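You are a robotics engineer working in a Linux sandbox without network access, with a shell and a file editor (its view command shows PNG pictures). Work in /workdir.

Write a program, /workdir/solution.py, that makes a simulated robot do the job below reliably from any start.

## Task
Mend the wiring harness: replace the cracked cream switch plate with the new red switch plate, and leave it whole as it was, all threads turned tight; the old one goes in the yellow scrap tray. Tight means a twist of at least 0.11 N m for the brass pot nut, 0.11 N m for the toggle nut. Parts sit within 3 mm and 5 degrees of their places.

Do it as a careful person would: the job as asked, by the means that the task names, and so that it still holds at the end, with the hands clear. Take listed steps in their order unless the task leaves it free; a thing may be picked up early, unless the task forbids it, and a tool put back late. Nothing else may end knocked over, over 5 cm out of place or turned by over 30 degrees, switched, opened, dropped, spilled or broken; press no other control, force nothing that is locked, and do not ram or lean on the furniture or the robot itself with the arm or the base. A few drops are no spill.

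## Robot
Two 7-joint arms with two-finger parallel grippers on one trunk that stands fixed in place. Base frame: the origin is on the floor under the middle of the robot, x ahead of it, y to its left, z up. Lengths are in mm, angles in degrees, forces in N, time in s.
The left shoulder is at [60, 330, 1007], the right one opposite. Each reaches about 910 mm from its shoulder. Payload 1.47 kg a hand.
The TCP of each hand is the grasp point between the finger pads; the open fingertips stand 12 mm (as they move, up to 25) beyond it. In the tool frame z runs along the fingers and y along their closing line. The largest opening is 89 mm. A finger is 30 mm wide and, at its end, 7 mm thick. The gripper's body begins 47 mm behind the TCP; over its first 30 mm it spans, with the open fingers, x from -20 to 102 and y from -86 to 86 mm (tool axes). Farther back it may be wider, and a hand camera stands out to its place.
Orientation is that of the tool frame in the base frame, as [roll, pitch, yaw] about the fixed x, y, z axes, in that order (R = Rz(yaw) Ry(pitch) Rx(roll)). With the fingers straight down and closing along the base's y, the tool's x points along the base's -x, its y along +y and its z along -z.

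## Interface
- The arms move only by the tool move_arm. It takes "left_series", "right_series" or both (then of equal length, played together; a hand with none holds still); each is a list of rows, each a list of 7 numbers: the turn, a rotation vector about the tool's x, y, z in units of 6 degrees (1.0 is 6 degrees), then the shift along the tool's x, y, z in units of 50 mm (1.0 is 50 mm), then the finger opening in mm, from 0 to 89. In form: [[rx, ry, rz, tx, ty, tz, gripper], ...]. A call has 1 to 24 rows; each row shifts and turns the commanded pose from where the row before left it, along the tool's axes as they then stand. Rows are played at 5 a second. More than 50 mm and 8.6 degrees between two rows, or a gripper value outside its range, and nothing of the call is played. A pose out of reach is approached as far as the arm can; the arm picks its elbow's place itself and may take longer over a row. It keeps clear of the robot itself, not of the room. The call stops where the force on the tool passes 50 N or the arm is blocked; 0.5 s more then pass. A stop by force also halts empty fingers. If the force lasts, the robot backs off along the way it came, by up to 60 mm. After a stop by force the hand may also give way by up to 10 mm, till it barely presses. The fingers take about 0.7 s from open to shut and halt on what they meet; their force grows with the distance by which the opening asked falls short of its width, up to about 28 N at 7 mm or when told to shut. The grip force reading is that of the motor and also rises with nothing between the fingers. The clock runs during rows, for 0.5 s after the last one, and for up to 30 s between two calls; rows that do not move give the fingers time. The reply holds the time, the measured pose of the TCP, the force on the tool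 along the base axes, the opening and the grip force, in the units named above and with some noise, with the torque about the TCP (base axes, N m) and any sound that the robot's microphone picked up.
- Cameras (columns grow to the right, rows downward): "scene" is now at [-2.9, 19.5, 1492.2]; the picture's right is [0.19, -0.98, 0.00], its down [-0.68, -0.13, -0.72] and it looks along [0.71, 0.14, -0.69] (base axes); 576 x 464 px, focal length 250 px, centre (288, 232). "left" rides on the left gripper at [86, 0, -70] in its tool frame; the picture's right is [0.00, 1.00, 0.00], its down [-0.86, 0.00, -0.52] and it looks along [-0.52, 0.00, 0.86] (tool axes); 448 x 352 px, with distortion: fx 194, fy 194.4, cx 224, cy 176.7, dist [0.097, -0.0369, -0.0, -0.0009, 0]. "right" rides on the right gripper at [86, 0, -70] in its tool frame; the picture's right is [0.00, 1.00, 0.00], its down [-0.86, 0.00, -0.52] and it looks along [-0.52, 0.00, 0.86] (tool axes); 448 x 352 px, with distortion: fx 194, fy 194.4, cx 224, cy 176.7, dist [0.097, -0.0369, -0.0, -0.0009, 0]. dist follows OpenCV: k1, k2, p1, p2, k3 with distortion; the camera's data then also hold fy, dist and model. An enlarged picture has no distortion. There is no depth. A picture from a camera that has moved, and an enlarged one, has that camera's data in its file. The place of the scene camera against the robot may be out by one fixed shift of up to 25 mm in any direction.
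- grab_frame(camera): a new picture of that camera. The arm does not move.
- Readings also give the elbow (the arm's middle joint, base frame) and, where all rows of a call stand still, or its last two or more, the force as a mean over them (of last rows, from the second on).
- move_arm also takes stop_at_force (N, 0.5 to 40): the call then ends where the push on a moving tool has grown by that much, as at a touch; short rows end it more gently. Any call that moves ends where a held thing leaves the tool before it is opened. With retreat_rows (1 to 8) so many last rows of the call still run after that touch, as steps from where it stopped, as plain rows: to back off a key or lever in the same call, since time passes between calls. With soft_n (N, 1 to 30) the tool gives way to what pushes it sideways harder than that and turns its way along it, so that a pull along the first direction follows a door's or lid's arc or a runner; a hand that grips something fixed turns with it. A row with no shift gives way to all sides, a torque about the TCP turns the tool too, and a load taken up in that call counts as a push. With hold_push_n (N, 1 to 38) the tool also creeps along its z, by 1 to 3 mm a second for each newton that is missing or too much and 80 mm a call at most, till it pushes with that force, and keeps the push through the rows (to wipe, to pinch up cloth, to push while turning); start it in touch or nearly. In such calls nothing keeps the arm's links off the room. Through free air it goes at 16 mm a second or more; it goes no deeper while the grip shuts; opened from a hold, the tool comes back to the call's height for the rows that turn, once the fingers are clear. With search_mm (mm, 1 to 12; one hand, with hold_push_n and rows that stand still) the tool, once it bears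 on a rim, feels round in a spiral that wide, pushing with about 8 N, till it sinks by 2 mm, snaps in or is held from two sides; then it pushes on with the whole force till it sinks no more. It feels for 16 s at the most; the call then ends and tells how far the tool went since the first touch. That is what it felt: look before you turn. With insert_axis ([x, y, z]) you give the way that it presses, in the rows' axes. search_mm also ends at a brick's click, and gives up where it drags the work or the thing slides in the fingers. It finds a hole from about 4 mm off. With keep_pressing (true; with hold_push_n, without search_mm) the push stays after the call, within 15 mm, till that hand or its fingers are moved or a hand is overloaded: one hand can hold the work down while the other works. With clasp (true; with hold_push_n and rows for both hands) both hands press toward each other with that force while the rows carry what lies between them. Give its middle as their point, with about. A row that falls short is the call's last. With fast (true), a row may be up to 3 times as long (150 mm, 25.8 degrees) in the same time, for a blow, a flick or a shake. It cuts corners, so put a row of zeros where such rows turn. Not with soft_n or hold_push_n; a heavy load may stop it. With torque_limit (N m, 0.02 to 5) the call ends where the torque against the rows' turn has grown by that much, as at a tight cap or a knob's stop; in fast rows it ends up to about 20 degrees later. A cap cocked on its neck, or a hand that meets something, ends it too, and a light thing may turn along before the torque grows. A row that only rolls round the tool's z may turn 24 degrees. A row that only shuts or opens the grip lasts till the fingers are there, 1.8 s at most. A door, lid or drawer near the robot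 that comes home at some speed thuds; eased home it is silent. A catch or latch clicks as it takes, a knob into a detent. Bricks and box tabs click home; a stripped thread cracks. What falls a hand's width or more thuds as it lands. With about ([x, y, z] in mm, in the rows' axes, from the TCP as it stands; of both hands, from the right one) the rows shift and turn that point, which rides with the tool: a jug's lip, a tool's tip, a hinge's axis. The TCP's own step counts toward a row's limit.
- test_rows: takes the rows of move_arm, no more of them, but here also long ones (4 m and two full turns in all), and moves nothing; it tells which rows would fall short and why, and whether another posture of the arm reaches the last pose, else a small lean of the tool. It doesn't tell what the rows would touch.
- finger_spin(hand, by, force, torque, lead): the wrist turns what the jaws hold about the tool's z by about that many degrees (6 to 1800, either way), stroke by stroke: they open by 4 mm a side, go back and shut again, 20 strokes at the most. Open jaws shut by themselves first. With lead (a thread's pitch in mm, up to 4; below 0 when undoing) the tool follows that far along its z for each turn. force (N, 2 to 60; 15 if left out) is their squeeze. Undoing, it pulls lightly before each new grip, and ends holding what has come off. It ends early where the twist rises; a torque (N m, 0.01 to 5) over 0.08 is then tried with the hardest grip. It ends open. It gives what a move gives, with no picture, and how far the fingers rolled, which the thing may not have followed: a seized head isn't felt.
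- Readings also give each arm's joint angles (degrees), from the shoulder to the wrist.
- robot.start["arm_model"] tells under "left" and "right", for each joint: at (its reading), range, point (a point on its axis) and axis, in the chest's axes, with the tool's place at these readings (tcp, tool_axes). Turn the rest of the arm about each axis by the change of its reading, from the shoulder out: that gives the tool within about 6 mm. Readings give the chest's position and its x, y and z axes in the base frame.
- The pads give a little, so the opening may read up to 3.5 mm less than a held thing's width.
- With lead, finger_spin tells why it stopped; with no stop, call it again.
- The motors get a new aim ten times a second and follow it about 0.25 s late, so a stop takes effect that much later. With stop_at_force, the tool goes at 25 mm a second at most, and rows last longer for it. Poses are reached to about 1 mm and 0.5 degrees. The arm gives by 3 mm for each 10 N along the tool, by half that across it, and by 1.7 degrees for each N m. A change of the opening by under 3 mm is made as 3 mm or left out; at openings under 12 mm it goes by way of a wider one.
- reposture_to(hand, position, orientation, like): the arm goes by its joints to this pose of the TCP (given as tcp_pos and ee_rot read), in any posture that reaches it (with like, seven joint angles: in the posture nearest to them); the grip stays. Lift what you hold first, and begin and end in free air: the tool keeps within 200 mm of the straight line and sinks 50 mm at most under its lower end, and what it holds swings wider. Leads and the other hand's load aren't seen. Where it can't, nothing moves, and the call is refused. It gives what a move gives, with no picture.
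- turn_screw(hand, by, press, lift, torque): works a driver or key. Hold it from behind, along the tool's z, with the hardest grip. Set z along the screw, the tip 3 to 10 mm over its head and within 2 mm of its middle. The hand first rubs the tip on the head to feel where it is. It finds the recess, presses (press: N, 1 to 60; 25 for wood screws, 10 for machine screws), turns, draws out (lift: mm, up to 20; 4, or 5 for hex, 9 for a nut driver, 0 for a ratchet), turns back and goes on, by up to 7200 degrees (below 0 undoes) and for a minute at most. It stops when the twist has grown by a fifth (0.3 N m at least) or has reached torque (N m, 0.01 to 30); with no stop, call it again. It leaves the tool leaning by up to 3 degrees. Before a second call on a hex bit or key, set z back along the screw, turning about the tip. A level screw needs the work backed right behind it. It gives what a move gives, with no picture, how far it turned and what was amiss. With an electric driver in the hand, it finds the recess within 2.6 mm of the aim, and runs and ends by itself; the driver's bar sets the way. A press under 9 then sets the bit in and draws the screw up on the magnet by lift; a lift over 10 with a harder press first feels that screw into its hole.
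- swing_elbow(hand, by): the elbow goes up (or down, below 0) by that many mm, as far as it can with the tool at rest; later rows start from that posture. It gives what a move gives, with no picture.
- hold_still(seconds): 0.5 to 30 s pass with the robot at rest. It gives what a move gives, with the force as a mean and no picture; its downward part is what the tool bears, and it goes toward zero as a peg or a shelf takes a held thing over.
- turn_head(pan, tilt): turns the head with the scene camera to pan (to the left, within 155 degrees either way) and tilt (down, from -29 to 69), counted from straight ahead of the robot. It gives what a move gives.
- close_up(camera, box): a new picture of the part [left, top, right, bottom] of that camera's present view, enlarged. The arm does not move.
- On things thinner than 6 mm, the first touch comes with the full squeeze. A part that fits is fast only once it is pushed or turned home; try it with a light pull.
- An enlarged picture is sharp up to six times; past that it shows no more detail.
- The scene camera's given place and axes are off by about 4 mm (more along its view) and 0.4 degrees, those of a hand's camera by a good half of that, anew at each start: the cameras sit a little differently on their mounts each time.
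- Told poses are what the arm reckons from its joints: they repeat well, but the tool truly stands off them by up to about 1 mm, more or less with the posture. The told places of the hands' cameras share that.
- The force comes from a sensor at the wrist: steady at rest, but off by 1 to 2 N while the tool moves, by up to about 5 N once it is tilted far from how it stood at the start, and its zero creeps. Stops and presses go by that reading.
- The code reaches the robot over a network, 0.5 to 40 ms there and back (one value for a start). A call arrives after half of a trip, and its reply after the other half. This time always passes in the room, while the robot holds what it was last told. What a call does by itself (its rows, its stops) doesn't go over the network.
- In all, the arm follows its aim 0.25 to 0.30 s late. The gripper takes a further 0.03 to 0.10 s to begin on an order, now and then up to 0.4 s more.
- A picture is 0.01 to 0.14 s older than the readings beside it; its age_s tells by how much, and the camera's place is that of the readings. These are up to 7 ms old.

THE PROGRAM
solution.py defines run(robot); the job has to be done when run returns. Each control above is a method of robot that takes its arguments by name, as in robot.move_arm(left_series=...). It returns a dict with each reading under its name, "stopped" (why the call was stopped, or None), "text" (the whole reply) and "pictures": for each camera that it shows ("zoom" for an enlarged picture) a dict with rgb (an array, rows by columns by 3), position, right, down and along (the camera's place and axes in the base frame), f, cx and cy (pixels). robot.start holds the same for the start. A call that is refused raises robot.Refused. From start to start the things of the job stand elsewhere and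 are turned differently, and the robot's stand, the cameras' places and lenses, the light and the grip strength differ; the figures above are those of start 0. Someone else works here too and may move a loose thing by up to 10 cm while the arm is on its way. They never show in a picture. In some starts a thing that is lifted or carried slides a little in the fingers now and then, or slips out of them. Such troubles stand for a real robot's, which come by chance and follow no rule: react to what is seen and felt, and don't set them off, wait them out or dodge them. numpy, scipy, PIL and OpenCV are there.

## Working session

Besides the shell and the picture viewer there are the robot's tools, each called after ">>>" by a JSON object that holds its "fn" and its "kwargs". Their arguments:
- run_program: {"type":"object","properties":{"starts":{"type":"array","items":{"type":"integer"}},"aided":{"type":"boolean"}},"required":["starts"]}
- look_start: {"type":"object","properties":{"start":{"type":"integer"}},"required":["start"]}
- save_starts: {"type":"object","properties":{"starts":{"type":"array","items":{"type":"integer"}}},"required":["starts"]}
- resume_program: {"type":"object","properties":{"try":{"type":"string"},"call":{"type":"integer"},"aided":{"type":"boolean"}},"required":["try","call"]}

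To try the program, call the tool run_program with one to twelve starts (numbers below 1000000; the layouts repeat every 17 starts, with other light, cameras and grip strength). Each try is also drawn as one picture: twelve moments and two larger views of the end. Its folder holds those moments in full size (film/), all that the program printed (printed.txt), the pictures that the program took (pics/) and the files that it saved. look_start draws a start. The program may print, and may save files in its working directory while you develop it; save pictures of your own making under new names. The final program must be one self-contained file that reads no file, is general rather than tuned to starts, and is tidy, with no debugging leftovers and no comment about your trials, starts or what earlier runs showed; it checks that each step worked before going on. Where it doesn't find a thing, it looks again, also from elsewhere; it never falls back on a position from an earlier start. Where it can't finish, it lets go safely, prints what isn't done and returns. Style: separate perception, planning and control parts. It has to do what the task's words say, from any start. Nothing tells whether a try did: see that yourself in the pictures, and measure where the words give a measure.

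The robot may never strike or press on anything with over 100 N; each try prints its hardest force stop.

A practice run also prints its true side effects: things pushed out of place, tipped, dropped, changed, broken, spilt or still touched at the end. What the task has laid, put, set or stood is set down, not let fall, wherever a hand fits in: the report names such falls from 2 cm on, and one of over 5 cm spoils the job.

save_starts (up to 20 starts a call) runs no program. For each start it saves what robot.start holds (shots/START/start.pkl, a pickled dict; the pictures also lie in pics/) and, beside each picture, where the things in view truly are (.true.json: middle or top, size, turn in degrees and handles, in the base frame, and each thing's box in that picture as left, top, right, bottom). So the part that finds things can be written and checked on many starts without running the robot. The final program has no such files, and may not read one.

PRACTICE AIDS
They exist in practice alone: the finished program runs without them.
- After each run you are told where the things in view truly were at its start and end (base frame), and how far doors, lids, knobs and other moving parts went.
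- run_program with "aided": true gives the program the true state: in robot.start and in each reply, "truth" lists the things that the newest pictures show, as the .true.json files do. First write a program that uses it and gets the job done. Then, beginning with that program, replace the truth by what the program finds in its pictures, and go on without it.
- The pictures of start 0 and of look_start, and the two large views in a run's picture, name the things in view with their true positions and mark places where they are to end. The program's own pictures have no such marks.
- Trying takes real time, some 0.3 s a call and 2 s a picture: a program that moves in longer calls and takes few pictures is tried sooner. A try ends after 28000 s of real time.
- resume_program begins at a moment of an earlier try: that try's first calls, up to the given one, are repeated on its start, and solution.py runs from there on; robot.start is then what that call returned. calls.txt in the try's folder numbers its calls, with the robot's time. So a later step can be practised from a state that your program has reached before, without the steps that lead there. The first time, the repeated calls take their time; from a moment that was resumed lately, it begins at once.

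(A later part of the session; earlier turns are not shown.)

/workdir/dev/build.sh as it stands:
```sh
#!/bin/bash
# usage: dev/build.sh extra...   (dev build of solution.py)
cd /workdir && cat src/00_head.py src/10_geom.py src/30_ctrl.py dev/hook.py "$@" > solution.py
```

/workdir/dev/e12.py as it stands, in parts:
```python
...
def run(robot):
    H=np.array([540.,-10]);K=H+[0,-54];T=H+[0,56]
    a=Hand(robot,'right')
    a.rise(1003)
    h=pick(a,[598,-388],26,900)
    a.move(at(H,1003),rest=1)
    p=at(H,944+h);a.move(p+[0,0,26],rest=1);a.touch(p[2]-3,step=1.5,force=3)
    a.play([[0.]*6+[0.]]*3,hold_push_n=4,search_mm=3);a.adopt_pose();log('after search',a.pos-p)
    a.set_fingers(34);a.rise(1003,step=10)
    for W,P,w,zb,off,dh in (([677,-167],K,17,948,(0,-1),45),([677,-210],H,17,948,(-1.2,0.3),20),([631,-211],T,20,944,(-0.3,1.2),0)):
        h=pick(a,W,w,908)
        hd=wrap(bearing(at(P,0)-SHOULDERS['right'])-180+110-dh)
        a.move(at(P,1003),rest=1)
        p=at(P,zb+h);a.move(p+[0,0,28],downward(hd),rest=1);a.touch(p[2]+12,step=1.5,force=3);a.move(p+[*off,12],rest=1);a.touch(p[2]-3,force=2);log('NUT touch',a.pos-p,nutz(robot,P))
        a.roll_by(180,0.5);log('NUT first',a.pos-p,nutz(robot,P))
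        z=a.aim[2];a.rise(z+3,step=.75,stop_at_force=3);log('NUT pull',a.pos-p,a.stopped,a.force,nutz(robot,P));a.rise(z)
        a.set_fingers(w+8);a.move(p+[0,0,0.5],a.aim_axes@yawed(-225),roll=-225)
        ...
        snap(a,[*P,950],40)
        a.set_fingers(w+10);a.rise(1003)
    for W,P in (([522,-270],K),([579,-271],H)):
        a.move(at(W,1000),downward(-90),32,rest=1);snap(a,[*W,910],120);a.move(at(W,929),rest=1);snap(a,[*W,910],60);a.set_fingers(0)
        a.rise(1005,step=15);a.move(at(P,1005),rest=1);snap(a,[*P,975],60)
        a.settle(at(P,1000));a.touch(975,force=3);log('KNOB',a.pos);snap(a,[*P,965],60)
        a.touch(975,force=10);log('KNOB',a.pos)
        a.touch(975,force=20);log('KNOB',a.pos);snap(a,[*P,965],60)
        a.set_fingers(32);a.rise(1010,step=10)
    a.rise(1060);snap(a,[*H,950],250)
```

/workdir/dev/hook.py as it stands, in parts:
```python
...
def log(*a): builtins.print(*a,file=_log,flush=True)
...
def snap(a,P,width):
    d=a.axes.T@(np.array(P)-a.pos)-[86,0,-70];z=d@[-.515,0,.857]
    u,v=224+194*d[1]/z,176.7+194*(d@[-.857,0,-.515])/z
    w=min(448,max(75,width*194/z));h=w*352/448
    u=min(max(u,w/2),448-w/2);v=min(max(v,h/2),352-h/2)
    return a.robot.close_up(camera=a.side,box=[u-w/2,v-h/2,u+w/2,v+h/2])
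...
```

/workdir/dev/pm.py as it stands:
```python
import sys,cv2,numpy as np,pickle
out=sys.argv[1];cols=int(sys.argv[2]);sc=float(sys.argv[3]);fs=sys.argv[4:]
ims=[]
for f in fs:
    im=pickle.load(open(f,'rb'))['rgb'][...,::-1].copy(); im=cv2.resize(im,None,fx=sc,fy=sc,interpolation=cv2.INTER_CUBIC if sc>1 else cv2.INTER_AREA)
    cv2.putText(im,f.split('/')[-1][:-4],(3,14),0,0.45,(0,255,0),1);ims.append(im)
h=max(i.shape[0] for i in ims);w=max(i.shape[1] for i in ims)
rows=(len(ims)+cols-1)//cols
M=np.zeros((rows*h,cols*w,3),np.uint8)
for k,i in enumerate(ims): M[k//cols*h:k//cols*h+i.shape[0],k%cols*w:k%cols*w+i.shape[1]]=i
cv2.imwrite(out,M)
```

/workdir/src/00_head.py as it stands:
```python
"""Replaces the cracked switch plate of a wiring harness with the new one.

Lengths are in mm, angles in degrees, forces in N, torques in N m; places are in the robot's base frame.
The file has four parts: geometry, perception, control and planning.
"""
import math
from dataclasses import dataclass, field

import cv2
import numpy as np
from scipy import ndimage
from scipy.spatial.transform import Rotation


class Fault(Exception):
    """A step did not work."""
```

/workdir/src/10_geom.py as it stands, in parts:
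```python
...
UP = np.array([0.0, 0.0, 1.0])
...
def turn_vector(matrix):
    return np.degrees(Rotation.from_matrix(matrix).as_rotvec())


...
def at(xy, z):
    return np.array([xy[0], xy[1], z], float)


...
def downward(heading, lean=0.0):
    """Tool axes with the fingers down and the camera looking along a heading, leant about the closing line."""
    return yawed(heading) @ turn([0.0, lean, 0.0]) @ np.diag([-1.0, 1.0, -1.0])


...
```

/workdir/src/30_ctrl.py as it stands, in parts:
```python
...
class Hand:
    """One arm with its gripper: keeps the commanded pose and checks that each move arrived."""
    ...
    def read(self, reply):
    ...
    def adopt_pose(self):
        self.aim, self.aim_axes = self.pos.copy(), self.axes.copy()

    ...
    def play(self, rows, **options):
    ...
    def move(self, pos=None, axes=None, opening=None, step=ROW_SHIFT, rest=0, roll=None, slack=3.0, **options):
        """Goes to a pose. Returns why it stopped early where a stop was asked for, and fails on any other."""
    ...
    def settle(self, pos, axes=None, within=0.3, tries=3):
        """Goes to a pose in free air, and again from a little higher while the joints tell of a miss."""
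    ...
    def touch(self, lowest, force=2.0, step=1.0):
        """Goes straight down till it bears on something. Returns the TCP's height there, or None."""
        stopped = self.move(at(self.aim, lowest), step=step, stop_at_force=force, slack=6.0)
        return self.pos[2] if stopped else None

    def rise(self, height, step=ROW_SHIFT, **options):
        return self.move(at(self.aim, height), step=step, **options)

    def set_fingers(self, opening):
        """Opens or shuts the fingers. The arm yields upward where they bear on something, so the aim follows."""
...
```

```bash
cd /workdir && python3 - <<'E'
s=open('dev/e12.py').read()
s=s.replace("""    a.play([[0.]*6+[0.]]*3,hold_push_n=4,search_mm=3);a.adopt_pose();log('after search',a.pos-p)
""","""    if a.pos[2]-p[2]>2: a.play([[0.]*6+[0.]]*3,hold_push_n=4,search_mm=3);a.adopt_pose();log('after search',a.pos-p)
""")
s=s.replace("a.set_fingers(34);a.rise(1003,step=10)","a.set_fingers(34);a.rise(1003,step=10,slack=6,rest=2);a.adopt_pose()")
s=s.replace("a.set_fingers(32);a.rise(1010,step=10)","a.set_fingers(32);a.rise(1010,step=10,slack=12,rest=2);a.adopt_pose()")
open('dev/e12.py','w').write(s)
E
dev/build.sh dev/e12.py && python3 dev/mock.py 12 | tail -2
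```

```text
mock ok 376.8999999999912
```

>>> {"fn": "resume_program", "kwargs": {"try": "014_start12", "call": 388, "aided": true}}

```text
start 12: the program ran to its end; ended at 797 s after 160 calls; force stops 0; side effects: sp washer is still touched; picture: runs/018_start12/film.png
truly, at the start (base frame, mm): new red switch plate middle [652.0, -17.0, 916.0], turned -77.0 degrees; black dress washer middle [540.0, -10.0, 946.0], turned -90.0 degrees; black dress washer middle [540.0, -64.0, 946.0], turned -90.0 degrees; dome knob middle [540.0, -10.0, 964.0], turned -90.0 degrees; dome knob middle [540.0, -64.0, 964.0], turned -90.0 degrees; toggle nut middle [540.0, 46.0, 947.0], turned -90.0 degrees; cracked cream switch plate middle [540.0, -10.0, 943.0], turned -90.0 degrees; scrap top [624.0, 157.0, 904.0], turned -91.0 degrees; harness holder middle [540.0, -10.0, 935.0], turned -90.0 degrees; peg board middle [602.0, -188.0, 910.0], turned -90.0 degrees; yellow scrap tray middle [624.0, 157.0, 912.0], turned -91.0 degrees; plate rest middle [677.0, -12.0, 907.0], turned -77.0 degrees
truly, at the end (base frame, mm): new red switch plate middle [540.0, -10.0, 943.0], turned -91.0 degrees; black dress washer middle [540.0, -10.0, 946.0], turned -84.0 degrees; black dress washer middle [540.0, -65.0, 946.0], turned -120.0 degrees; brass pot nut middle [539.0, -64.0, 951.0], turned -129.0 degrees; dome knob middle [579.0, -271.0, 909.0], turned -90.0 degrees; brass pot nut middle [540.0, -10.0, 956.0], turned 100.0 degrees; dome knob middle [522.0, -270.0, 909.0], turned -90.0 degrees; toggle nut middle [631.0, -211.0, 911.0], turned -113.0 degrees; cracked cream switch plate middle [623.0, 156.0, 905.0], turned -1.0 degrees; scrap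 top [624.0, 157.0, 904.0], turned -91.0 degrees; harness holder middle [540.0, -10.0, 935.0], turned -90.0 degrees; plate rest middle [677.0, -12.0, 907.0], turned -77.0 degrees; yellow scrap tray middle [624.0, 157.0, 912.0], turned -91.0 degrees; peg board middle [602.0, -188.0, 910.0], turned -90.0 degrees; dull control plate middle [790.0, 80.0, 901.0], turned -95.0 degrees; water beaker middle [850.0, -120.0, 960.0], turned -90.0 degrees
EXC Fault('the right arm did not reach [540. -10. 974.]') 290
```

```bash
cd /workdir; grep -E 'NUT|STEP|FAST|FINE|KNOB|search|spin|>> [^s]|left the' runs/018_start12/log.txt | cut -c1-130; rm -f /tmp/m.png; python3 dev/pm.py /tmp/m.png 5 0.7 runs/018_start12/p*.pkl
```

```text
11 r3 {'hold_push_n': 4, 'search_mm': 3} t612 [539.5, -10.5, 969.8] [179.6, -0.7, 90.0] j7 -53.8 F [0.1, -0.2, 1.1] Tz -0.01 op 26
     >> the right tool went since the first touch: [-0.4, -0.6, 0.1]
after search [-0.5 -0.5  0.3]
NUT touch [ 0.2 -0.6  4.2] []
NUT first [ 0.1 -0.1  3.8] []
NUT pull [ 0.1 -0.1  3.8] stopped in row 4 (right hand): the force on the tool changed by as much as was asked; the commanded pose
NUT 0 [0.  0.4 0.3] 15.5 [] None
NUT 1 [0.1 0.1 0.2] 15.5 [] None
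NUT 2 [-0.1  0.2 -0.3] 15.5 [] None
NUT 3 [-0.2  0.4  0.3] 15.5 [] None
NUT 4 [ 0.  -0.1  0.4] 15.5 [] None
NUT 5 [0.  0.3 0.2] 15.5 [] None
NUT 6 [-0.1  0.2  1.2] 15.5 [] None
NUT 7 [-0.2  0.  -0.6] 15.5 [] None
NUT 8 [ 0.7 -1.4 -0.5] 15.8 [] STOP
NUT mean 0.05400217140203586
FINE 0 -0.048 -235.50104719701943 15.5 []
FINE 1 -0.058 -238.4993018668815 15.8 []
FINE 2 -0.077 -241.4994763967053 15.8 []
FINE 3 -0.165 -244.19947639670528 16.5 []
FINE 4 -0.151 -247.19912734556416 16.5 []
FINE 5 -0.126 -250.39912734556415 16.8 []
FINE 6 -0.111 -253.2994764030852 16.8 []
FINE 7 -0.078 -256.4993018732614 16.8 []
FINE 8 -0.09 -259.3993018732614 16.8 []
FINE 9 -0.048 -262.59930187326137 16.8 []
FINE 10 -0.023 -265.6 16.8 []
FINE 11 -0.03 -268.70000000000005 16.8 []
FINE 12 0.005 88.60000000000002 16.8 []
FINE 13 0.025 85.4 16.8 []
NUT touch [-2.1  1.5  5.4] [([540.0, -11.0, 956.0], -79.0, 0)]
NUT first [-0.8 -0.9  6.2] [([538.0, -9.0, 957.0], 101.0, 1)]
NUT pull [-1.  -1.1  6.6] stopped in row 4 (right hand): the force on the tool changed by as much as was asked; the commanded pose
```

```bash
cd /workdir && sed -n '/^6[0-9] r10/,/^8[2-3] /p' runs/018_start12/log.txt | cut -c1-170 | head -40; echo ...; sed -n '/^14[6-9] /,/^Trace/p' runs/018_start12/log.txt | cut -c1-200 | head -50
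```

```text
60 r10 {'torque_limit': 0.15} t698 [539.8, -64.0, 973.7] [179.9, 0.2, -85.9] j7 114.3 F [-2.6, 0.5, 2.6] Tz 0.0 op 15.5 28.3
     TRUTH drewas[540,-11,946]/-84/0 drewas[540,-65,946]/-145/0
NUT 7 [-0.2  0.  -0.6] 15.5 [] None
61 r1  t698 [541.0, -65.2, 973.4] [179.9, 0.2, -85.9] j7 114.2 F [0.8, 0.4, 2.4] Tz -0.02 op 24.8 0.0
     TRUTH drewas[540,-11,947]/-84/1 drewas[540,-65,947]/-145/1 swipla[540,-10,943]/-90/1
62 r10  t701 [540.9, -64.7, 973.7] [179.8, -0.1, 139.1] j7 -106.9 F [-0.2, -0.6, -0.4] Tz 0.0 op 24.8 0.0
     TRUTH drewas[540,-11,946]/-83/0 drewas[540,-65,946]/-98/0 swipla[540,-10,943]/-90/0
63 r1  t702 [540.6, -65.1, 973.9] [179.8, 0.0, 139.2] j7 -106.9 F [0.2, -0.9, 0.0] Tz 0.0 op 15.5 28.0
64 r10 {'torque_limit': 0.15} t704 [540.7, -65.4, 973.8] [179.9, 0.1, -53.0] j7 81.6 F [1.6, -0.8, 0.1] Tz -0.15 op 15.8 28.1
     >> stopped in row 10 (right hand): the torque grew by the amount asked
     TRUTH drewas[540,-65,946]/-120/0
NUT 8 [ 0.7 -1.4 -0.5] 15.8 [] STOP
65 r1  t705 [540.7, -65.4, 973.8] [179.9, 0.0, -52.8] j7 81.5 F [1.4, -2.8, 0.5] Tz -0.08 op 15.8 27.6
66 r1  t706 [540.7, -65.3, 973.8] [179.9, 0.0, -52.8] j7 81.5 F [2.6, -1.3, 0.1] Tz -0.05 op 15.8 27.1
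67 r1  t707 [540.7, -65.3, 973.8] [-180.0, 0.0, -52.8] j7 81.5 F [1.4, -2.4, 0.6] Tz -0.04 op 15.8 28.1
68 r1  t708 [540.7, -65.3, 973.8] [-180.0, 0.0, -52.8] j7 81.5 F [2.4, -1.9, 0.3] Tz -0.06 op 15.8 27.9
69 r1  t708 [540.7, -65.3, 973.8] [-180.0, 0.0, -52.8] j7 81.5 F [2.2, -2.0, -0.1] Tz -0.04 op 15.8 28.1
NUT mean 0.05400217140203586
70 r1  t709 [540.3, -65.5, 973.8] [-179.8, 0.3, -55.3] j7 83.8 F [2.2, -1.7, 0.2] Tz 0.1 op 15.5 28.2
71 r1  t710 [540.3, -65.5, 973.8] [-179.8, 0.3, -55.4] j7 83.8 F [1.2, -2.3, 0.9] Tz 0.08 op 15.5 27.9
72 r1  t710 [540.3, -65.5, 973.8] [-179.8, 0.3, -55.4] j7 83.9 F [1.7, -2.1, 0.3] Tz 0.04 op 15.5 27.6
73 r1  t711 [540.3, -65.5, 973.8] [-179.8, 0.3, -55.5] j7 83.9 F [1.9, -2.2, 0.2] Tz 0.01 op 15.5 27.9
74 r1  t712 [540.3, -65.5, 973.8] [-179.8, 0.3, -55.5] j7 83.9 F [2.4, -1.7, -0.2] Tz 0.06 op 15.5 27.8
FINE 0 -0.048 -235.50104719701943 15.5 []
75 r1  t713 [540.2, -65.2, 973.8] [179.9, 0.3, -58.4] j7 86.8 F [2.6, -1.6, 0.0] Tz 0.14 op 15.8 27.5
76 r1  t713 [540.2, -65.2, 973.8] [179.9, 0.3, -58.6] j7 87.0 F [2.3, -1.6, 0.0] Tz 0.08 op 15.8 28.5
77 r1  t714 [540.2, -65.2, 973.8] [179.9, 0.3, -58.5] j7 87.0 F [0.4, -3.0, 0.5] Tz 0.04 op 15.8 27.7
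78 r1  t715 [540.2, -65.1, 973.8] [179.9, 0.2, -58.5] j7 87.0 F [0.1, -3.1, 0.4] Tz 0.06 op 15.8 28.1
79 r1  t716 [540.2, -65.1, 973.8] [179.8, 0.2, -58.5] j7 87.0 F [0.3, -3.0, 0.6] Tz 0.05 op 15.8 28.6
FINE 1 -0.058 -238.4993018668815 15.8 []
80 r1  t716 [540.1, -65.0, 973.8] [179.8, 0.1, -61.3] j7 89.8 F [0.2, -2.9, 1.1] Tz 0.18 op 15.8 27.4
81 r1  t717 [540.0, -64.9, 973.8] [179.7, 0.1, -61.4] j7 90.0 F [-0.2, -3.0, 1.0] Tz 0.07 op 15.8 28.1
82 r1  t718 [540.0, -64.9, 973.8] [179.7, 0.1, -61.5] j7 90.0 F [-1.3, -3.7, 2.0] Tz 0.1 op 15.8 27.3
...
146 r17 {'stop_at_force': 2.0} t772 [676.6, -207.6, 932.9] [-179.8, -0.2, 90.3] j7 -74.8 F [-0.3, 0.3, 0.9] Tz 0.0 op 26.4 0.1
     >> stopped in row 10 (right hand): touch
147 r1  t772 [676.9, -207.9, 933.9] [-179.8, -0.2, 90.3] j7 -74.9 F [0.0, 0.0, 0.4] Tz 0.0 op 26.4 0.0
148 r1  t773 [676.8, -207.9, 933.8] [-179.8, -0.2, 90.3] j7 -74.9 F [-0.1, -0.1, 0.3] Tz 0.0 op 15.5 27.7
     TRUTH potnut[677,-210,911]/-112/0
149 r7  t775 [676.8, -208.1, 1002.6] [-179.8, -0.2, 90.4] j7 -75.3 F [0.0, -0.2, 0.0] Tz 0.0 op 15.5 27.5
     TRUTH potnut[677,-211,979]/-112/0
150 r8  t778 [538.0, -9.3, 1004.1] [-179.8, -0.2, 90.3] j7 -51.9 F [-0.3, -0.2, 0.0] Tz -0.02 op 15.5 28.3
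     TRUTH potnut[538,-12,981]/-112/0
151 r3  t779 [538.4, -9.0, 1002.5] [-179.9, -0.2, 124.2] j7 -84.5 F [0.1, -0.9, 0.2] Tz -0.02 op 15.5 27.1
     TRUTH potnut[540,-11,979]/-78/0
152 r11 {'stop_at_force': 3} t781 [538.3, -9.2, 985.9] [-179.9, -0.2, 124.1] j7 -84.3 F [-0.3, -0.2, 0.1] Tz -0.01 op 15.5 28.0
     TRUTH potnut[540,-11,963]/-79/0
153 r2  t782 [537.3, -8.9, 986.3] [-179.9, -0.2, 124.1] j7 -84.3 F [-0.2, 0.2, 0.2] Tz -0.01 op 15.5 27.5
     TRUTH potnut[539,-11,963]/-79/0
154 r15 {'stop_at_force': 2} t784 [537.9, -8.5, 979.2] [180.0, -0.2, 124.1] j7 -84.2 F [0.4, 0.6, -1.0] Tz -0.01 op 15.5 27.7
     >> stopped in row 8 (right hand): touch
     TRUTH drewas[539,-11,946]/-84/0 harhol[540,-11,935]/-90/0 potnut[539,-65,951]/-128/0 potnut[540,-11,956]/-79/0
NUT touch [-2.1  1.5  5.4] [([540.0, -11.0, 956.0], -79.0, 0)]
155 r8  t787 [539.2, -10.9, 980.0] [-179.8, -0.3, -56.4] j7 90.7 F [3.0, -3.6, 0.8] Tz 0.0 op 15.5 27.9
     TRUTH drewas[540,-10,946]/-88/0 harhol[540,-10,935]/-90/0 potnut[538,-9,957]/101/1 potnut[539,-64,951]/-129/0 swipla[540,-10,943]/-91/0
NUT first [-0.8 -0.9  6.2] [([538.0, -9.0, 957.0], 101.0, 1)]
156 r4 {'stop_at_force': 3} t788 [539.0, -11.1, 980.4] [-179.8, -0.4, -56.3] j7 90.6 F [2.5, -1.1, 0.1] Tz 0.0 op 15.5 28.3
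     >> stopped in row 4 (right hand): touch
     TRUTH potnut[538,-9,958]/101/1
NUT pull [-1.  -1.1  6.6] stopped in row 4 (right hand): the force on the tool changed by as much as was asked; the commanded pose now lies on the row's line, as far along as the tool got [ 2.5 -1.1  
157 r1  t789 [539.1, -11.1, 979.7] [-179.9, 0.0, -56.3] j7 90.4 F [3.2, -3.6, 2.0] Tz -0.01 op 15.5 27.8
     TRUTH potnut[538,-9,957]/101/1
158 r1  t790 [539.0, -11.2, 979.5] [180.0, 0.0, -56.4] j7 90.5 F [0.0, -0.5, 0.2] Tz -0.01 op 24.8 0.0
     TRUTH drewas[539,-10,946]/-88/0 potnut[540,-10,956]/100/0
159 r24  t795 [537.2, -8.8, 973.2] [179.9, -0.2, 130.5] j7 -90.2 F [-0.2, -0.1, -0.1] Tz -0.01 op 24.8 0.2
     TRUTH drewas[539,-10,946]/-87/0
160 r5  t797 [536.7, -8.8, 972.9] [179.9, -0.1, 169.0] j7 -127.0 F [-0.1, -1.4, 1.7] Tz -0.01 op 25.1 0.1
     TRUTH drewas[540,-10,946]/-84/0
Traceback (most recent call last):
```

```bash
cd /workdir && for s in 4 10 16 12; do grep -E ' r1  t.* op 1[58]\.' runs/012_start$s/log.txt | awk '{s+=$NF;n++} END{print s/n}'; done; cat > dev/e13.py <<'E'
def kz(robot,P):
    return [(t['centre'],t['yaw'],t['tilt']) for t in robot.truth if 'knob' in t['name'] and np.linalg.norm(np.array(t['centre'][:2])-P)<10]
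def rep(a,pos,axes,like=None):
    kw={'like':like} if like else {}
    r=a.read(a.robot.reposture_to(hand=a.side,position=[float(v) for v in pos],orientation=[float(v) for v in Rotation.from_matrix(axes).as_euler('xyz',degrees=True)],**kw))
    a.aim,a.aim_axes=np.array(pos,float),axes
    log('REP',a.pos-pos,turn_vector(axes.T@a.axes),r['right_joint angles'],r['clock'])
    return r
@guarded
def run(robot):
    H=np.array([540.,-10]);K=H+[0,-54];T=H+[0,56]
    a=Hand(robot,'right')
    a.rise(1010)
    j=robot.last['right_joint angles'];log(j)
    for d in ((0,0,0),(0.3,0,0),(0.6,0,0),(0.6,0.5,0),(2,2,-3),(-60,100,0)):
        r=rep(a,np.array([630.,-315,1010])+d,downward(-90),j);j=r['right_joint angles']
    a.move(rest=2);log('REP still',a.pos-a.aim)
    a.move(a.aim+[0,0,-10],rest=2);log('REP down',a.pos-a.aim)
    a.move(a.aim+[0,0,10],rest=2);log('REP up',a.pos-a.aim)
    for W,P,off in (([522,-270],K,(0,0)),([579,-271],H,(1.5,0))):
        a.move(at(W,1000),downward(-90),32,rest=1);snap(a,[*W,910],120);a.move(at(W,929),rest=1);snap(a,[*W,910],60);a.set_fingers(0)
        a.rise(1005,step=15);a.move(at(P,1005),rest=1);snap(a,[*P,975],60)
        if P is H:
            for o in ((3,0),(0,2.3),(-2,0),(0,-1.5)):
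                a.settle(at(P+o,999));a.touch(987,force=2);log('KNOB probe',o,a.pos-at(P,984),a.force,kz(robot,P));a.rise(999,slack=5)
        a.settle(at(P+off,999));a.touch(975,force=2);log('KNOB',a.pos-at(P,984),a.force,kz(robot,P));snap(a,[*P,965],60)
        for f in (5,10,20):
            a.touch(972,force=f);log('KNOB',f,a.pos-at(P,984),a.force,kz(robot,P))
        snap(a,[*P,965],60)
        a.set_fingers(32);a.rise(1010,step=10,slack=12,rest=2);log('KNOB end',a.pos-a.aim,kz(robot,P));a.adopt_pose();snap(a,[*P,965],60)
E
dev/build.sh dev/e13.py && python3 dev/mock.py 12 | tail -2
```

```text
25.8135
27.8595
27.9432
27.8868
EXC Fault('the right arm did not reach [ 570. -215. 1010.]') 279
mock ok 2.6
```

>>> {"fn": "resume_program", "kwargs": {"try": "014_start12", "call": 388, "aided": true}}

```text
start 12: the program ran to its end; ended at 616 s after 24 calls; force stops 0; side effects: sp knob is still touched; picture: runs/019_start12/film.png
truly, at the start (base frame, mm): new red switch plate middle [652.0, -17.0, 916.0], turned -77.0 degrees; black dress washer middle [540.0, -10.0, 946.0], turned -90.0 degrees; black dress washer middle [540.0, -64.0, 946.0], turned -90.0 degrees; dome knob middle [540.0, -10.0, 964.0], turned -90.0 degrees; dome knob middle [540.0, -64.0, 964.0], turned -90.0 degrees; toggle nut middle [540.0, 46.0, 947.0], turned -90.0 degrees; cracked cream switch plate middle [540.0, -10.0, 943.0], turned -90.0 degrees; scrap top [624.0, 157.0, 904.0], turned -91.0 degrees; harness holder middle [540.0, -10.0, 935.0], turned -90.0 degrees; peg board middle [602.0, -188.0, 910.0], turned -90.0 degrees; yellow scrap tray middle [624.0, 157.0, 912.0], turned -91.0 degrees; plate rest middle [677.0, -12.0, 907.0], turned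 -77.0 degrees
truly, at the end (base frame, mm): new red switch plate middle [540.0, -10.0, 943.0], turned -90.0 degrees; black dress washer middle [598.0, -388.0, 902.0], turned -84.0 degrees; black dress washer middle [540.0, -64.0, 946.0], turned -106.0 degrees; brass pot nut middle [677.0, -167.0, 910.0], turned -113.0 degrees; dome knob middle [579.0, -271.0, 909.0], turned -90.0 degrees; brass pot nut middle [677.0, -210.0, 910.0], turned -112.0 degrees; dome knob middle [540.0, -64.0, 965.0], turned -90.0 degrees; toggle nut middle [631.0, -211.0, 911.0], turned -113.0 degrees; cracked cream switch plate middle [623.0, 156.0, 905.0], turned -1.0 degrees; scrap top [624.0, 157.0, 904.0], turned -91.0 degrees; harness holder middle [540.0, -10.0, 935.0], turned -90.0 degrees; peg board middle [602.0, -188.0, 910.0], turned -90.0 degrees; plate rest middle [677.0, -12.0, 907.0], turned -77.0 degrees; yellow scrap tray middle [624.0, 157.0, 912.0], turned -91.0 degrees; dull control plate middle [790.0, 80.0, 901.0], turned -95.0 degrees; old bridge plate middle [790.0, -300.0, 906.0], turned -78.0 degrees
EXC Fault('the right arm did not reach [540. -64. 972.]') 290
```

```bash
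cd /workdir; grep -E 'REP|KNOB|>> [^s]|left the' runs/019_start12/log.txt | cut -c1-170; rm -f /tmp/m.png; python3 dev/pm.py /tmp/m.png 4 0.8 runs/019_start12/p*.pkl
```

```text
REP [-0.1 -0.6  0.5] [ 0.1 -0.2  0.1] [4.6, 18.7, -3.8, 85.8, 1.1, 75.6, -89.2] 589.6
REP [0.5 0.6 0.3] [ 0.1 -0.2  0. ] [4.7, 18.9, -3.8, 85.5, 1.1, 75.7, -89.1] 590.4
REP [0.2 0.5 0.2] [ 0.1 -0.2  0.1] [4.7, 18.9, -3.8, 85.6, 1.1, 75.7, -89.1] 591.1
REP [0.2 0.  0.3] [ 0.1 -0.2  0.1] [4.7, 18.9, -3.8, 85.5, 1.1, 75.7, -89.1] 591.9
REP [ 0.  -0.1 -0.1] [ 0.1 -0.2  0. ] [4.8, 19.2, -3.7, 85.6, 1.1, 75.3, -89.0] 592.6
REP [-0.1  0.4  0.3] [-0.2 -0.1 -0. ] [12.1, 8.8, 0.7, 99.2, -0.2, 71.9, -77.1] 593.6
REP still [ 0.4 -0.1  0. ]
REP down [-0.5 -0.1  0. ]
REP up [-0.5 -0.2  0.6]
KNOB [ 0.  -0.2  1.7] [ 0.1 -0.7 -0.3] [([540.0, -64.0, 965.0], -90.0, 0)]
KNOB 5 [ 0.  -0.2  1.6] [-0.1 -0.8  0.1] [([540.0, -64.0, 965.0], -90.0, 0)]
KNOB 10 [ 0.  -0.2  1.6] [-0.1 -0.6  0.6] [([540.0, -64.0, 965.0], -90.0, 0)]
    a.touch(972,force=f);log('KNOB',f,a.pos-at(P,984),a.force,kz(robot,P))
```

```bash
cd /workdir && sed -n '/^11 /,/^Trace/p' runs/019_start12/log.txt | cut -c1-220
```

```text
11 r3  t598 [521.9, -270.1, 1000.0] [179.9, -0.1, 90.0] j7 -82.6 F [0.1, 0.1, -0.2] Tz 0.0 op 31.7 0.1
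12 pic right
13 r3  t599 [521.8, -269.9, 929.2] [-180.0, 0.0, 90.0] j7 -82.6 F [0.4, -0.4, 0.2] Tz 0.0 op 31.7 0.0
14 pic right
15 r1  t600 [521.8, -269.9, 929.1] [-180.0, 0.0, 90.0] j7 -82.6 F [-0.2, -0.4, 0.0] Tz -0.01 op 18.8 28.1
16 r6  t602 [521.9, -270.3, 1005.4] [-180.0, 0.0, 90.0] j7 -82.6 F [-0.3, 0.1, -0.2] Tz -0.01 op 18.8 28.3
     TRUTH domkno[522,-270,985]/-90/0
17 r7  t604 [540.0, -64.1, 1005.3] [-180.0, 0.0, 90.0] j7 -59.4 F [-0.2, -0.6, -0.9] Tz 0.0 op 18.8 27.8
     TRUTH domkno[540,-64,985]/-90/0
18 pic right
19 r3  t605 [540.2, -64.0, 999.1] [-180.0, 0.0, 90.0] j7 -59.3 F [-0.3, -0.4, -0.4] Tz -0.01 op 18.8 27.2
     TRUTH domkno[540,-64,979]/-90/0
20 r24 {'stop_at_force': 2} t609 [540.0, -64.2, 985.7] [-180.0, 0.0, 90.0] j7 -59.3 F [0.1, -0.7, -0.3] Tz -0.02 op 18.8 27.7
     >> stopped in row 16 (right hand): touch
     TRUTH domkno[540,-64,965]/-90/0
KNOB [ 0.  -0.2  1.7] [ 0.1 -0.7 -0.3] [([540.0, -64.0, 965.0], -90.0, 0)]
21 pic right
22 r14 {'stop_at_force': 5} t610 [540.0, -64.2, 985.6] [-180.0, 0.0, 90.0] j7 -59.3 F [-0.1, -0.8, 0.1] Tz 0.0 op 18.8 28.0
     >> stopped in row 4 (right hand): touch
KNOB 5 [ 0.  -0.2  1.6] [-0.1 -0.8  0.1] [([540.0, -64.0, 965.0], -90.0, 0)]
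23 r14 {'stop_at_force': 10} t612 [540.0, -64.2, 985.6] [-180.0, 0.0, 90.0] j7 -59.3 F [-0.1, -0.6, 0.6] Tz -0.01 op 18.8 28.1
     >> stopped in row 8 (right hand): touch
KNOB 10 [ 0.  -0.2  1.6] [-0.1 -0.6  0.6] [([540.0, -64.0, 965.0], -90.0, 0)]
24 r14 {'stop_at_force': 20} t616 [540.0, -63.5, 980.7] [179.6, -0.2, 90.0] j7 -59.3 F [-4.6, -2.0, 14.0] Tz -0.02 op 18.8 27.8
Traceback (most recent call last):
```

View /tmp/m.png

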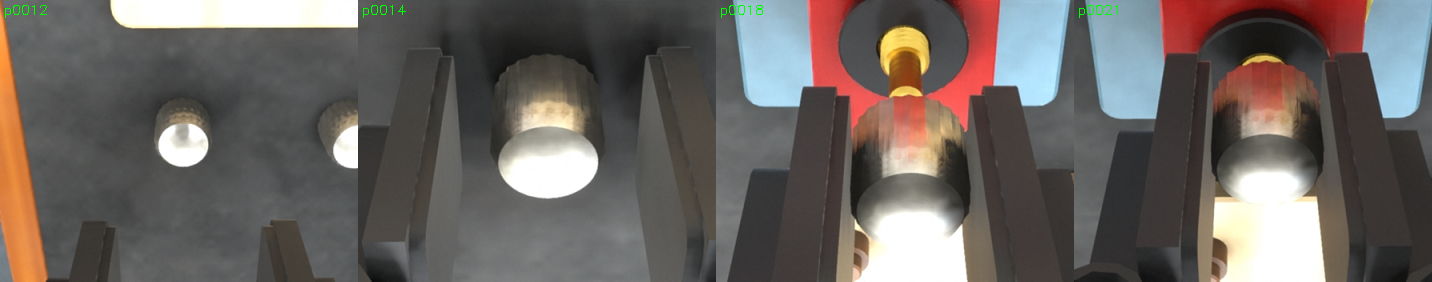

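```bash
cd /workdir && cat > dev/e14.py <<'E'
def kz(robot,P):
    return [(t['centre'],t['yaw'],t['tilt']) for t in robot.truth if 'knob' in t['name'] and np.linalg.norm(np.array(t['centre'][:2])-P)<10]
def rep(a,pos,axes):
    r=a.read(a.robot.reposture_to(hand=a.side,position=[float(v) for v in pos],orientation=[float(v) for v in Rotation.from_matrix(axes).as_euler('xyz',degrees=True)],like=a.robot.last['right_joint angles']))
    a.aim,a.aim_axes=np.array(pos,float),axes
@guarded
def run(robot):
    H=np.array([540.,-10]);K=H+[0,-54];T=H+[0,56]
    a=Hand(robot,'right')
    a.rise(1010)
    for W,P,off in (([522,-270],K,(0,0)),([579,-271],H,(1.3,0))):
        a.move(at(W,1000),downward(-90),32,rest=1);rep(a,at(W,1000),downward(-90));a.move(at(W,929),rest=1);a.set_fingers(0)
        a.rise(1005,step=15);a.move(at(P,1005),rest=1)
        if P is H:
            for o in ((3,0),(0,2.3),(-2,0),(0,-1.5)):
                rep(a,at(P+o,1000),downward(-90));a.touch(990,force=2);log('KNOB probe',o,a.pos-at(P,984),a.force,kz(robot,P));a.rise(1000,slack=5)
        rep(a,at(P+off,1000),downward(-90));a.touch(975,force=2);log('KNOB',a.pos-at(P,984),a.force,kz(robot,P))
        a.set_fingers(32);a.rise(1010,step=10,slack=12,rest=2);log('KNOB let go',kz(robot,P));snap(a,[*P,965],60)
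        rep(a,at(P,1008),downward(-90));a.set_fingers(0)
        z=a.touch(990);log('KNOB top',a.pos)
        for f in (6,10,14,18,22,26):
            a.play([[0.]*7]*3,hold_push_n=f);log('KNOB push',f,a.pos,a.force,kz(robot,P))
        a.adopt_pose();a.rise(1020,slack=15,rest=1);log('KNOB off',a.pos-a.aim);rep(a,at(P,1008),downward(-90))
        z=a.touch(990);log('KNOB top',a.pos)
        a.rise(1010);a.set_fingers(32);snap(a,[*P,965],60)
        a.rise(984);a.set_fingers(0);a.move(a.aim+3*UP,step=.5,stop_at_force=2.5);log('KNOB pull',a.pos,a.stopped,kz(robot,P));a.set_fingers(32);a.rise(1010)
E
dev/build.sh dev/e14.py
```

```text
(no output)
```

>>> {"fn": "resume_program", "kwargs": {"try": "014_start12", "call": 388, "aided": true}}

```text
start 12: the program ran to its end; ended at 615 s after 22 calls; force stops 0; side effects: none; picture: runs/020_start12/film.png
truly, at the start (base frame, mm): new red switch plate middle [652.0, -17.0, 916.0], turned -77.0 degrees; black dress washer middle [540.0, -10.0, 946.0], turned -90.0 degrees; black dress washer middle [540.0, -64.0, 946.0], turned -90.0 degrees; dome knob middle [540.0, -10.0, 964.0], turned -90.0 degrees; dome knob middle [540.0, -64.0, 964.0], turned -90.0 degrees; toggle nut middle [540.0, 46.0, 947.0], turned -90.0 degrees; cracked cream switch plate middle [540.0, -10.0, 943.0], turned -90.0 degrees; scrap top [624.0, 157.0, 904.0], turned -91.0 degrees; harness holder middle [540.0, -10.0, 935.0], turned -90.0 degrees; peg board middle [602.0, -188.0, 910.0], turned -90.0 degrees; yellow scrap tray middle [624.0, 157.0, 912.0], turned -91.0 degrees; plate rest middle [677.0, -12.0, 907.0], turned -77.0 degrees
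truly, at the end (base frame, mm): new red switch plate middle [540.0, -10.0, 943.0], turned -90.0 degrees; black dress washer middle [598.0, -388.0, 902.0], turned -84.0 degrees; black dress washer middle [540.0, -64.0, 946.0], turned -106.0 degrees; brass pot nut middle [677.0, -167.0, 910.0], turned -113.0 degrees; dome knob middle [579.0, -271.0, 909.0], turned -90.0 degrees; brass pot nut middle [677.0, -210.0, 910.0], turned -112.0 degrees; dome knob middle [540.0, -64.0, 964.0], turned -71.0 degrees; toggle nut middle [631.0, -211.0, 911.0], turned -113.0 degrees; cracked cream switch plate middle [623.0, 156.0, 905.0], turned -1.0 degrees; scrap top [624.0, 157.0, 904.0], turned -91.0 degrees; harness holder middle [540.0, -10.0, 935.0], turned -90.0 degrees; peg board middle [602.0, -188.0, 910.0], turned -90.0 degrees; plate rest middle [677.0, -12.0, 907.0], turned -77.0 degrees; yellow scrap tray middle [624.0, 157.0, 912.0], turned -91.0 degrees; dull control plate middle [790.0, 80.0, 901.0], turned -95.0 degrees; old bridge plate middle [790.0, -300.0, 906.0], turned -78.0 degrees
EXC Fault('the right arm did not reach [ 540.  -64. 1020.]') 285
```

```bash
cd /workdir; grep -E 'REP|KNOB|>> [^s]|left the' runs/020_start12/log.txt | cut -c1-150
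```

```text
KNOB [-0.2  0.   8.8] [-0.4 -1.1 -0.5] [([540.0, -64.0, 973.0], -77.0, 0)]
KNOB let go [([540.0, -64.0, 965.0], -71.0, 0)]
KNOB top [540.2 -64.  998.6]
KNOB push 6 [540.5 -63.7 998.4] [-1.79 -1.09  4.98] [([540.0, -64.0, 965.0], -71.0, 0)]
KNOB push 10 [540.5 -63.6 998.4] [-3.49 -2.18  9.05] [([540.0, -64.0, 965.0], -71.0, 1)]
KNOB push 14 [540.6 -63.6 998.3] [-4.95 -3.06 12.85] [([540.0, -64.0, 965.0], -71.0, 1)]
     >> heard: snap
KNOB push 18 [540.4 -63.5 997.6] [-5.89 -3.37 15.98] [([540.0, -64.0, 964.0], -71.0, 1)]
KNOB push 22 [540.5 -63.5 997.6] [-7.75 -5.05 20.3 ] [([540.0, -64.0, 964.0], -71.0, 1)]
KNOB push 26 [540.5 -63.6 997.6] [-9.4  -6.11 24.78] [([540.0, -64.0, 964.0], -71.0, 1)]
    a.adopt_pose();a.rise(1020,slack=15,rest=1);log('KNOB off',a.pos-a.aim);rep(a,at(P,1008),downward(-90))
```

```bash
cd /workdir && sed -n '/^5 /,/^Trace/p' runs/020_start12/log.txt | cut -c1-200 | grep -v KNOB
```

```text
5 r1  t593 [522.0, -270.0, 928.9] [180.0, 0.2, 90.0] j7 -82.4 F [-0.2, -0.7, -0.2] Tz -0.01 op 18.8 27.7
6 r6  t595 [521.8, -269.9, 1005.1] [180.0, 0.2, 90.0] j7 -82.4 F [0.3, -0.2, -0.9] Tz -0.02 op 18.8 27.8
     TRUTH domkno[522,-270,985]/-90/0
7 r7  t597 [539.8, -64.2, 1005.3] [180.0, -0.1, 90.0] j7 -59.3 F [0.1, -0.4, -0.7] Tz -0.01 op 18.5 28.3
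     TRUTH domkno[540,-64,986]/-77/0
8 r reposture_to {'position': [540.0, -64.0, 1000.0], 'orientation': [-179.99999999999997, 0.0, 90.00000000000003], 'like': [20.4, 14.2, 9.9, 93.0, -2.4, 73.0, -59.3]} t598 [540.3, -64.0, 1000.7] [180
     TRUTH domkno[540,-64,981]/-77/0
9 r24 {'stop_at_force': 2} t600 [539.8, -64.0, 992.8] [180.0, -0.1, 90.0] j7 -59.2 F [-0.4, -1.1, -0.5] Tz -0.01 op 18.5 28.0
     >> stopped in row 9 (right hand): touch
     TRUTH domkno[540,-64,973]/-77/0
10 r1  t601 [539.8, -64.0, 992.9] [180.0, -0.1, 89.9] j7 -59.2 F [-0.4, -1.0, -0.1] Tz -0.01 op 31.7 0.0
     TRUTH domkno[540,-64,965]/-71/0
11 r4  t602 [540.1, -64.1, 1010.6] [180.0, -0.1, 89.9] j7 -59.3 F [0.3, -0.4, -0.1] Tz -0.01 op 31.7 0.1
12 pic right
13 r reposture_to {'position': [540.0, -64.0, 1008.0], 'orientation': [-179.99999999999997, 0.0, 90.00000000000003], 'like': [20.3, 14.2, 10.0, 92.2, -2.5, 73.8, -59.3]} t603 [539.9, -64.1, 1008.1] [1
14 r1  t604 [539.9, -64.1, 1008.0] [180.0, -0.1, 89.9] j7 -59.3 F [-0.5, -0.2, -0.2] Tz -0.01 op 0.0 22.1
15 r18 {'stop_at_force': 2.0} t607 [540.2, -64.0, 998.6] [-179.9, -0.1, 89.9] j7 -59.2 F [-0.2, -0.2, 0.4] Tz -0.01 op 0.0 22.1
     >> stopped in row 12 (right hand): touch
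16 r3 {'hold_push_n': 6} t608 [540.5, -63.7, 998.4] [179.9, -0.1, 89.9] j7 -59.2 F [-2.6, -1.7, 7.1] Tz -0.01 op 0.0 21.4
17 r3 {'hold_push_n': 10} t609 [540.5, -63.6, 998.4] [179.8, -0.1, 89.9] j7 -59.2 F [-4.0, -2.5, 10.3] Tz -0.01 op 0.0 22.1
     TRUTH domkno[540,-64,965]/-71/1
18 r3 {'hold_push_n': 14} t610 [540.6, -63.6, 998.3] [179.8, -0.2, 89.9] j7 -59.2 F [-5.3, -3.3, 14.5] Tz 0.0 op 0.0 22.4
19 r3 {'hold_push_n': 18} t612 [540.4, -63.5, 997.6] [179.7, -0.2, 89.9] j7 -59.2 F [-6.4, -3.8, 17.0] Tz -0.02 op 0.0 21.7
     >> heard: snap
     TRUTH domkno[540,-64,964]/-71/1
20 r3 {'hold_push_n': 22} t613 [540.5, -63.5, 997.6] [179.6, -0.2, 89.9] j7 -59.2 F [-8.2, -5.4, 21.5] Tz 0.0 op 0.0 22.5
21 r3 {'hold_push_n': 26} t614 [540.5, -63.6, 997.6] [179.5, -0.2, 89.9] j7 -59.2 F [-9.5, -6.1, 25.8] Tz -0.01 op 0.0 21.9
22 r2  t615 [540.5, -63.6, 1001.1] [180.0, -0.1, 89.9] j7 -59.2 F [0.0, -0.3, 0.3] Tz -0.01 op 0.0 22.4
     TRUTH domkno[540,-64,964]/-71/0
Traceback (most recent call last):
```

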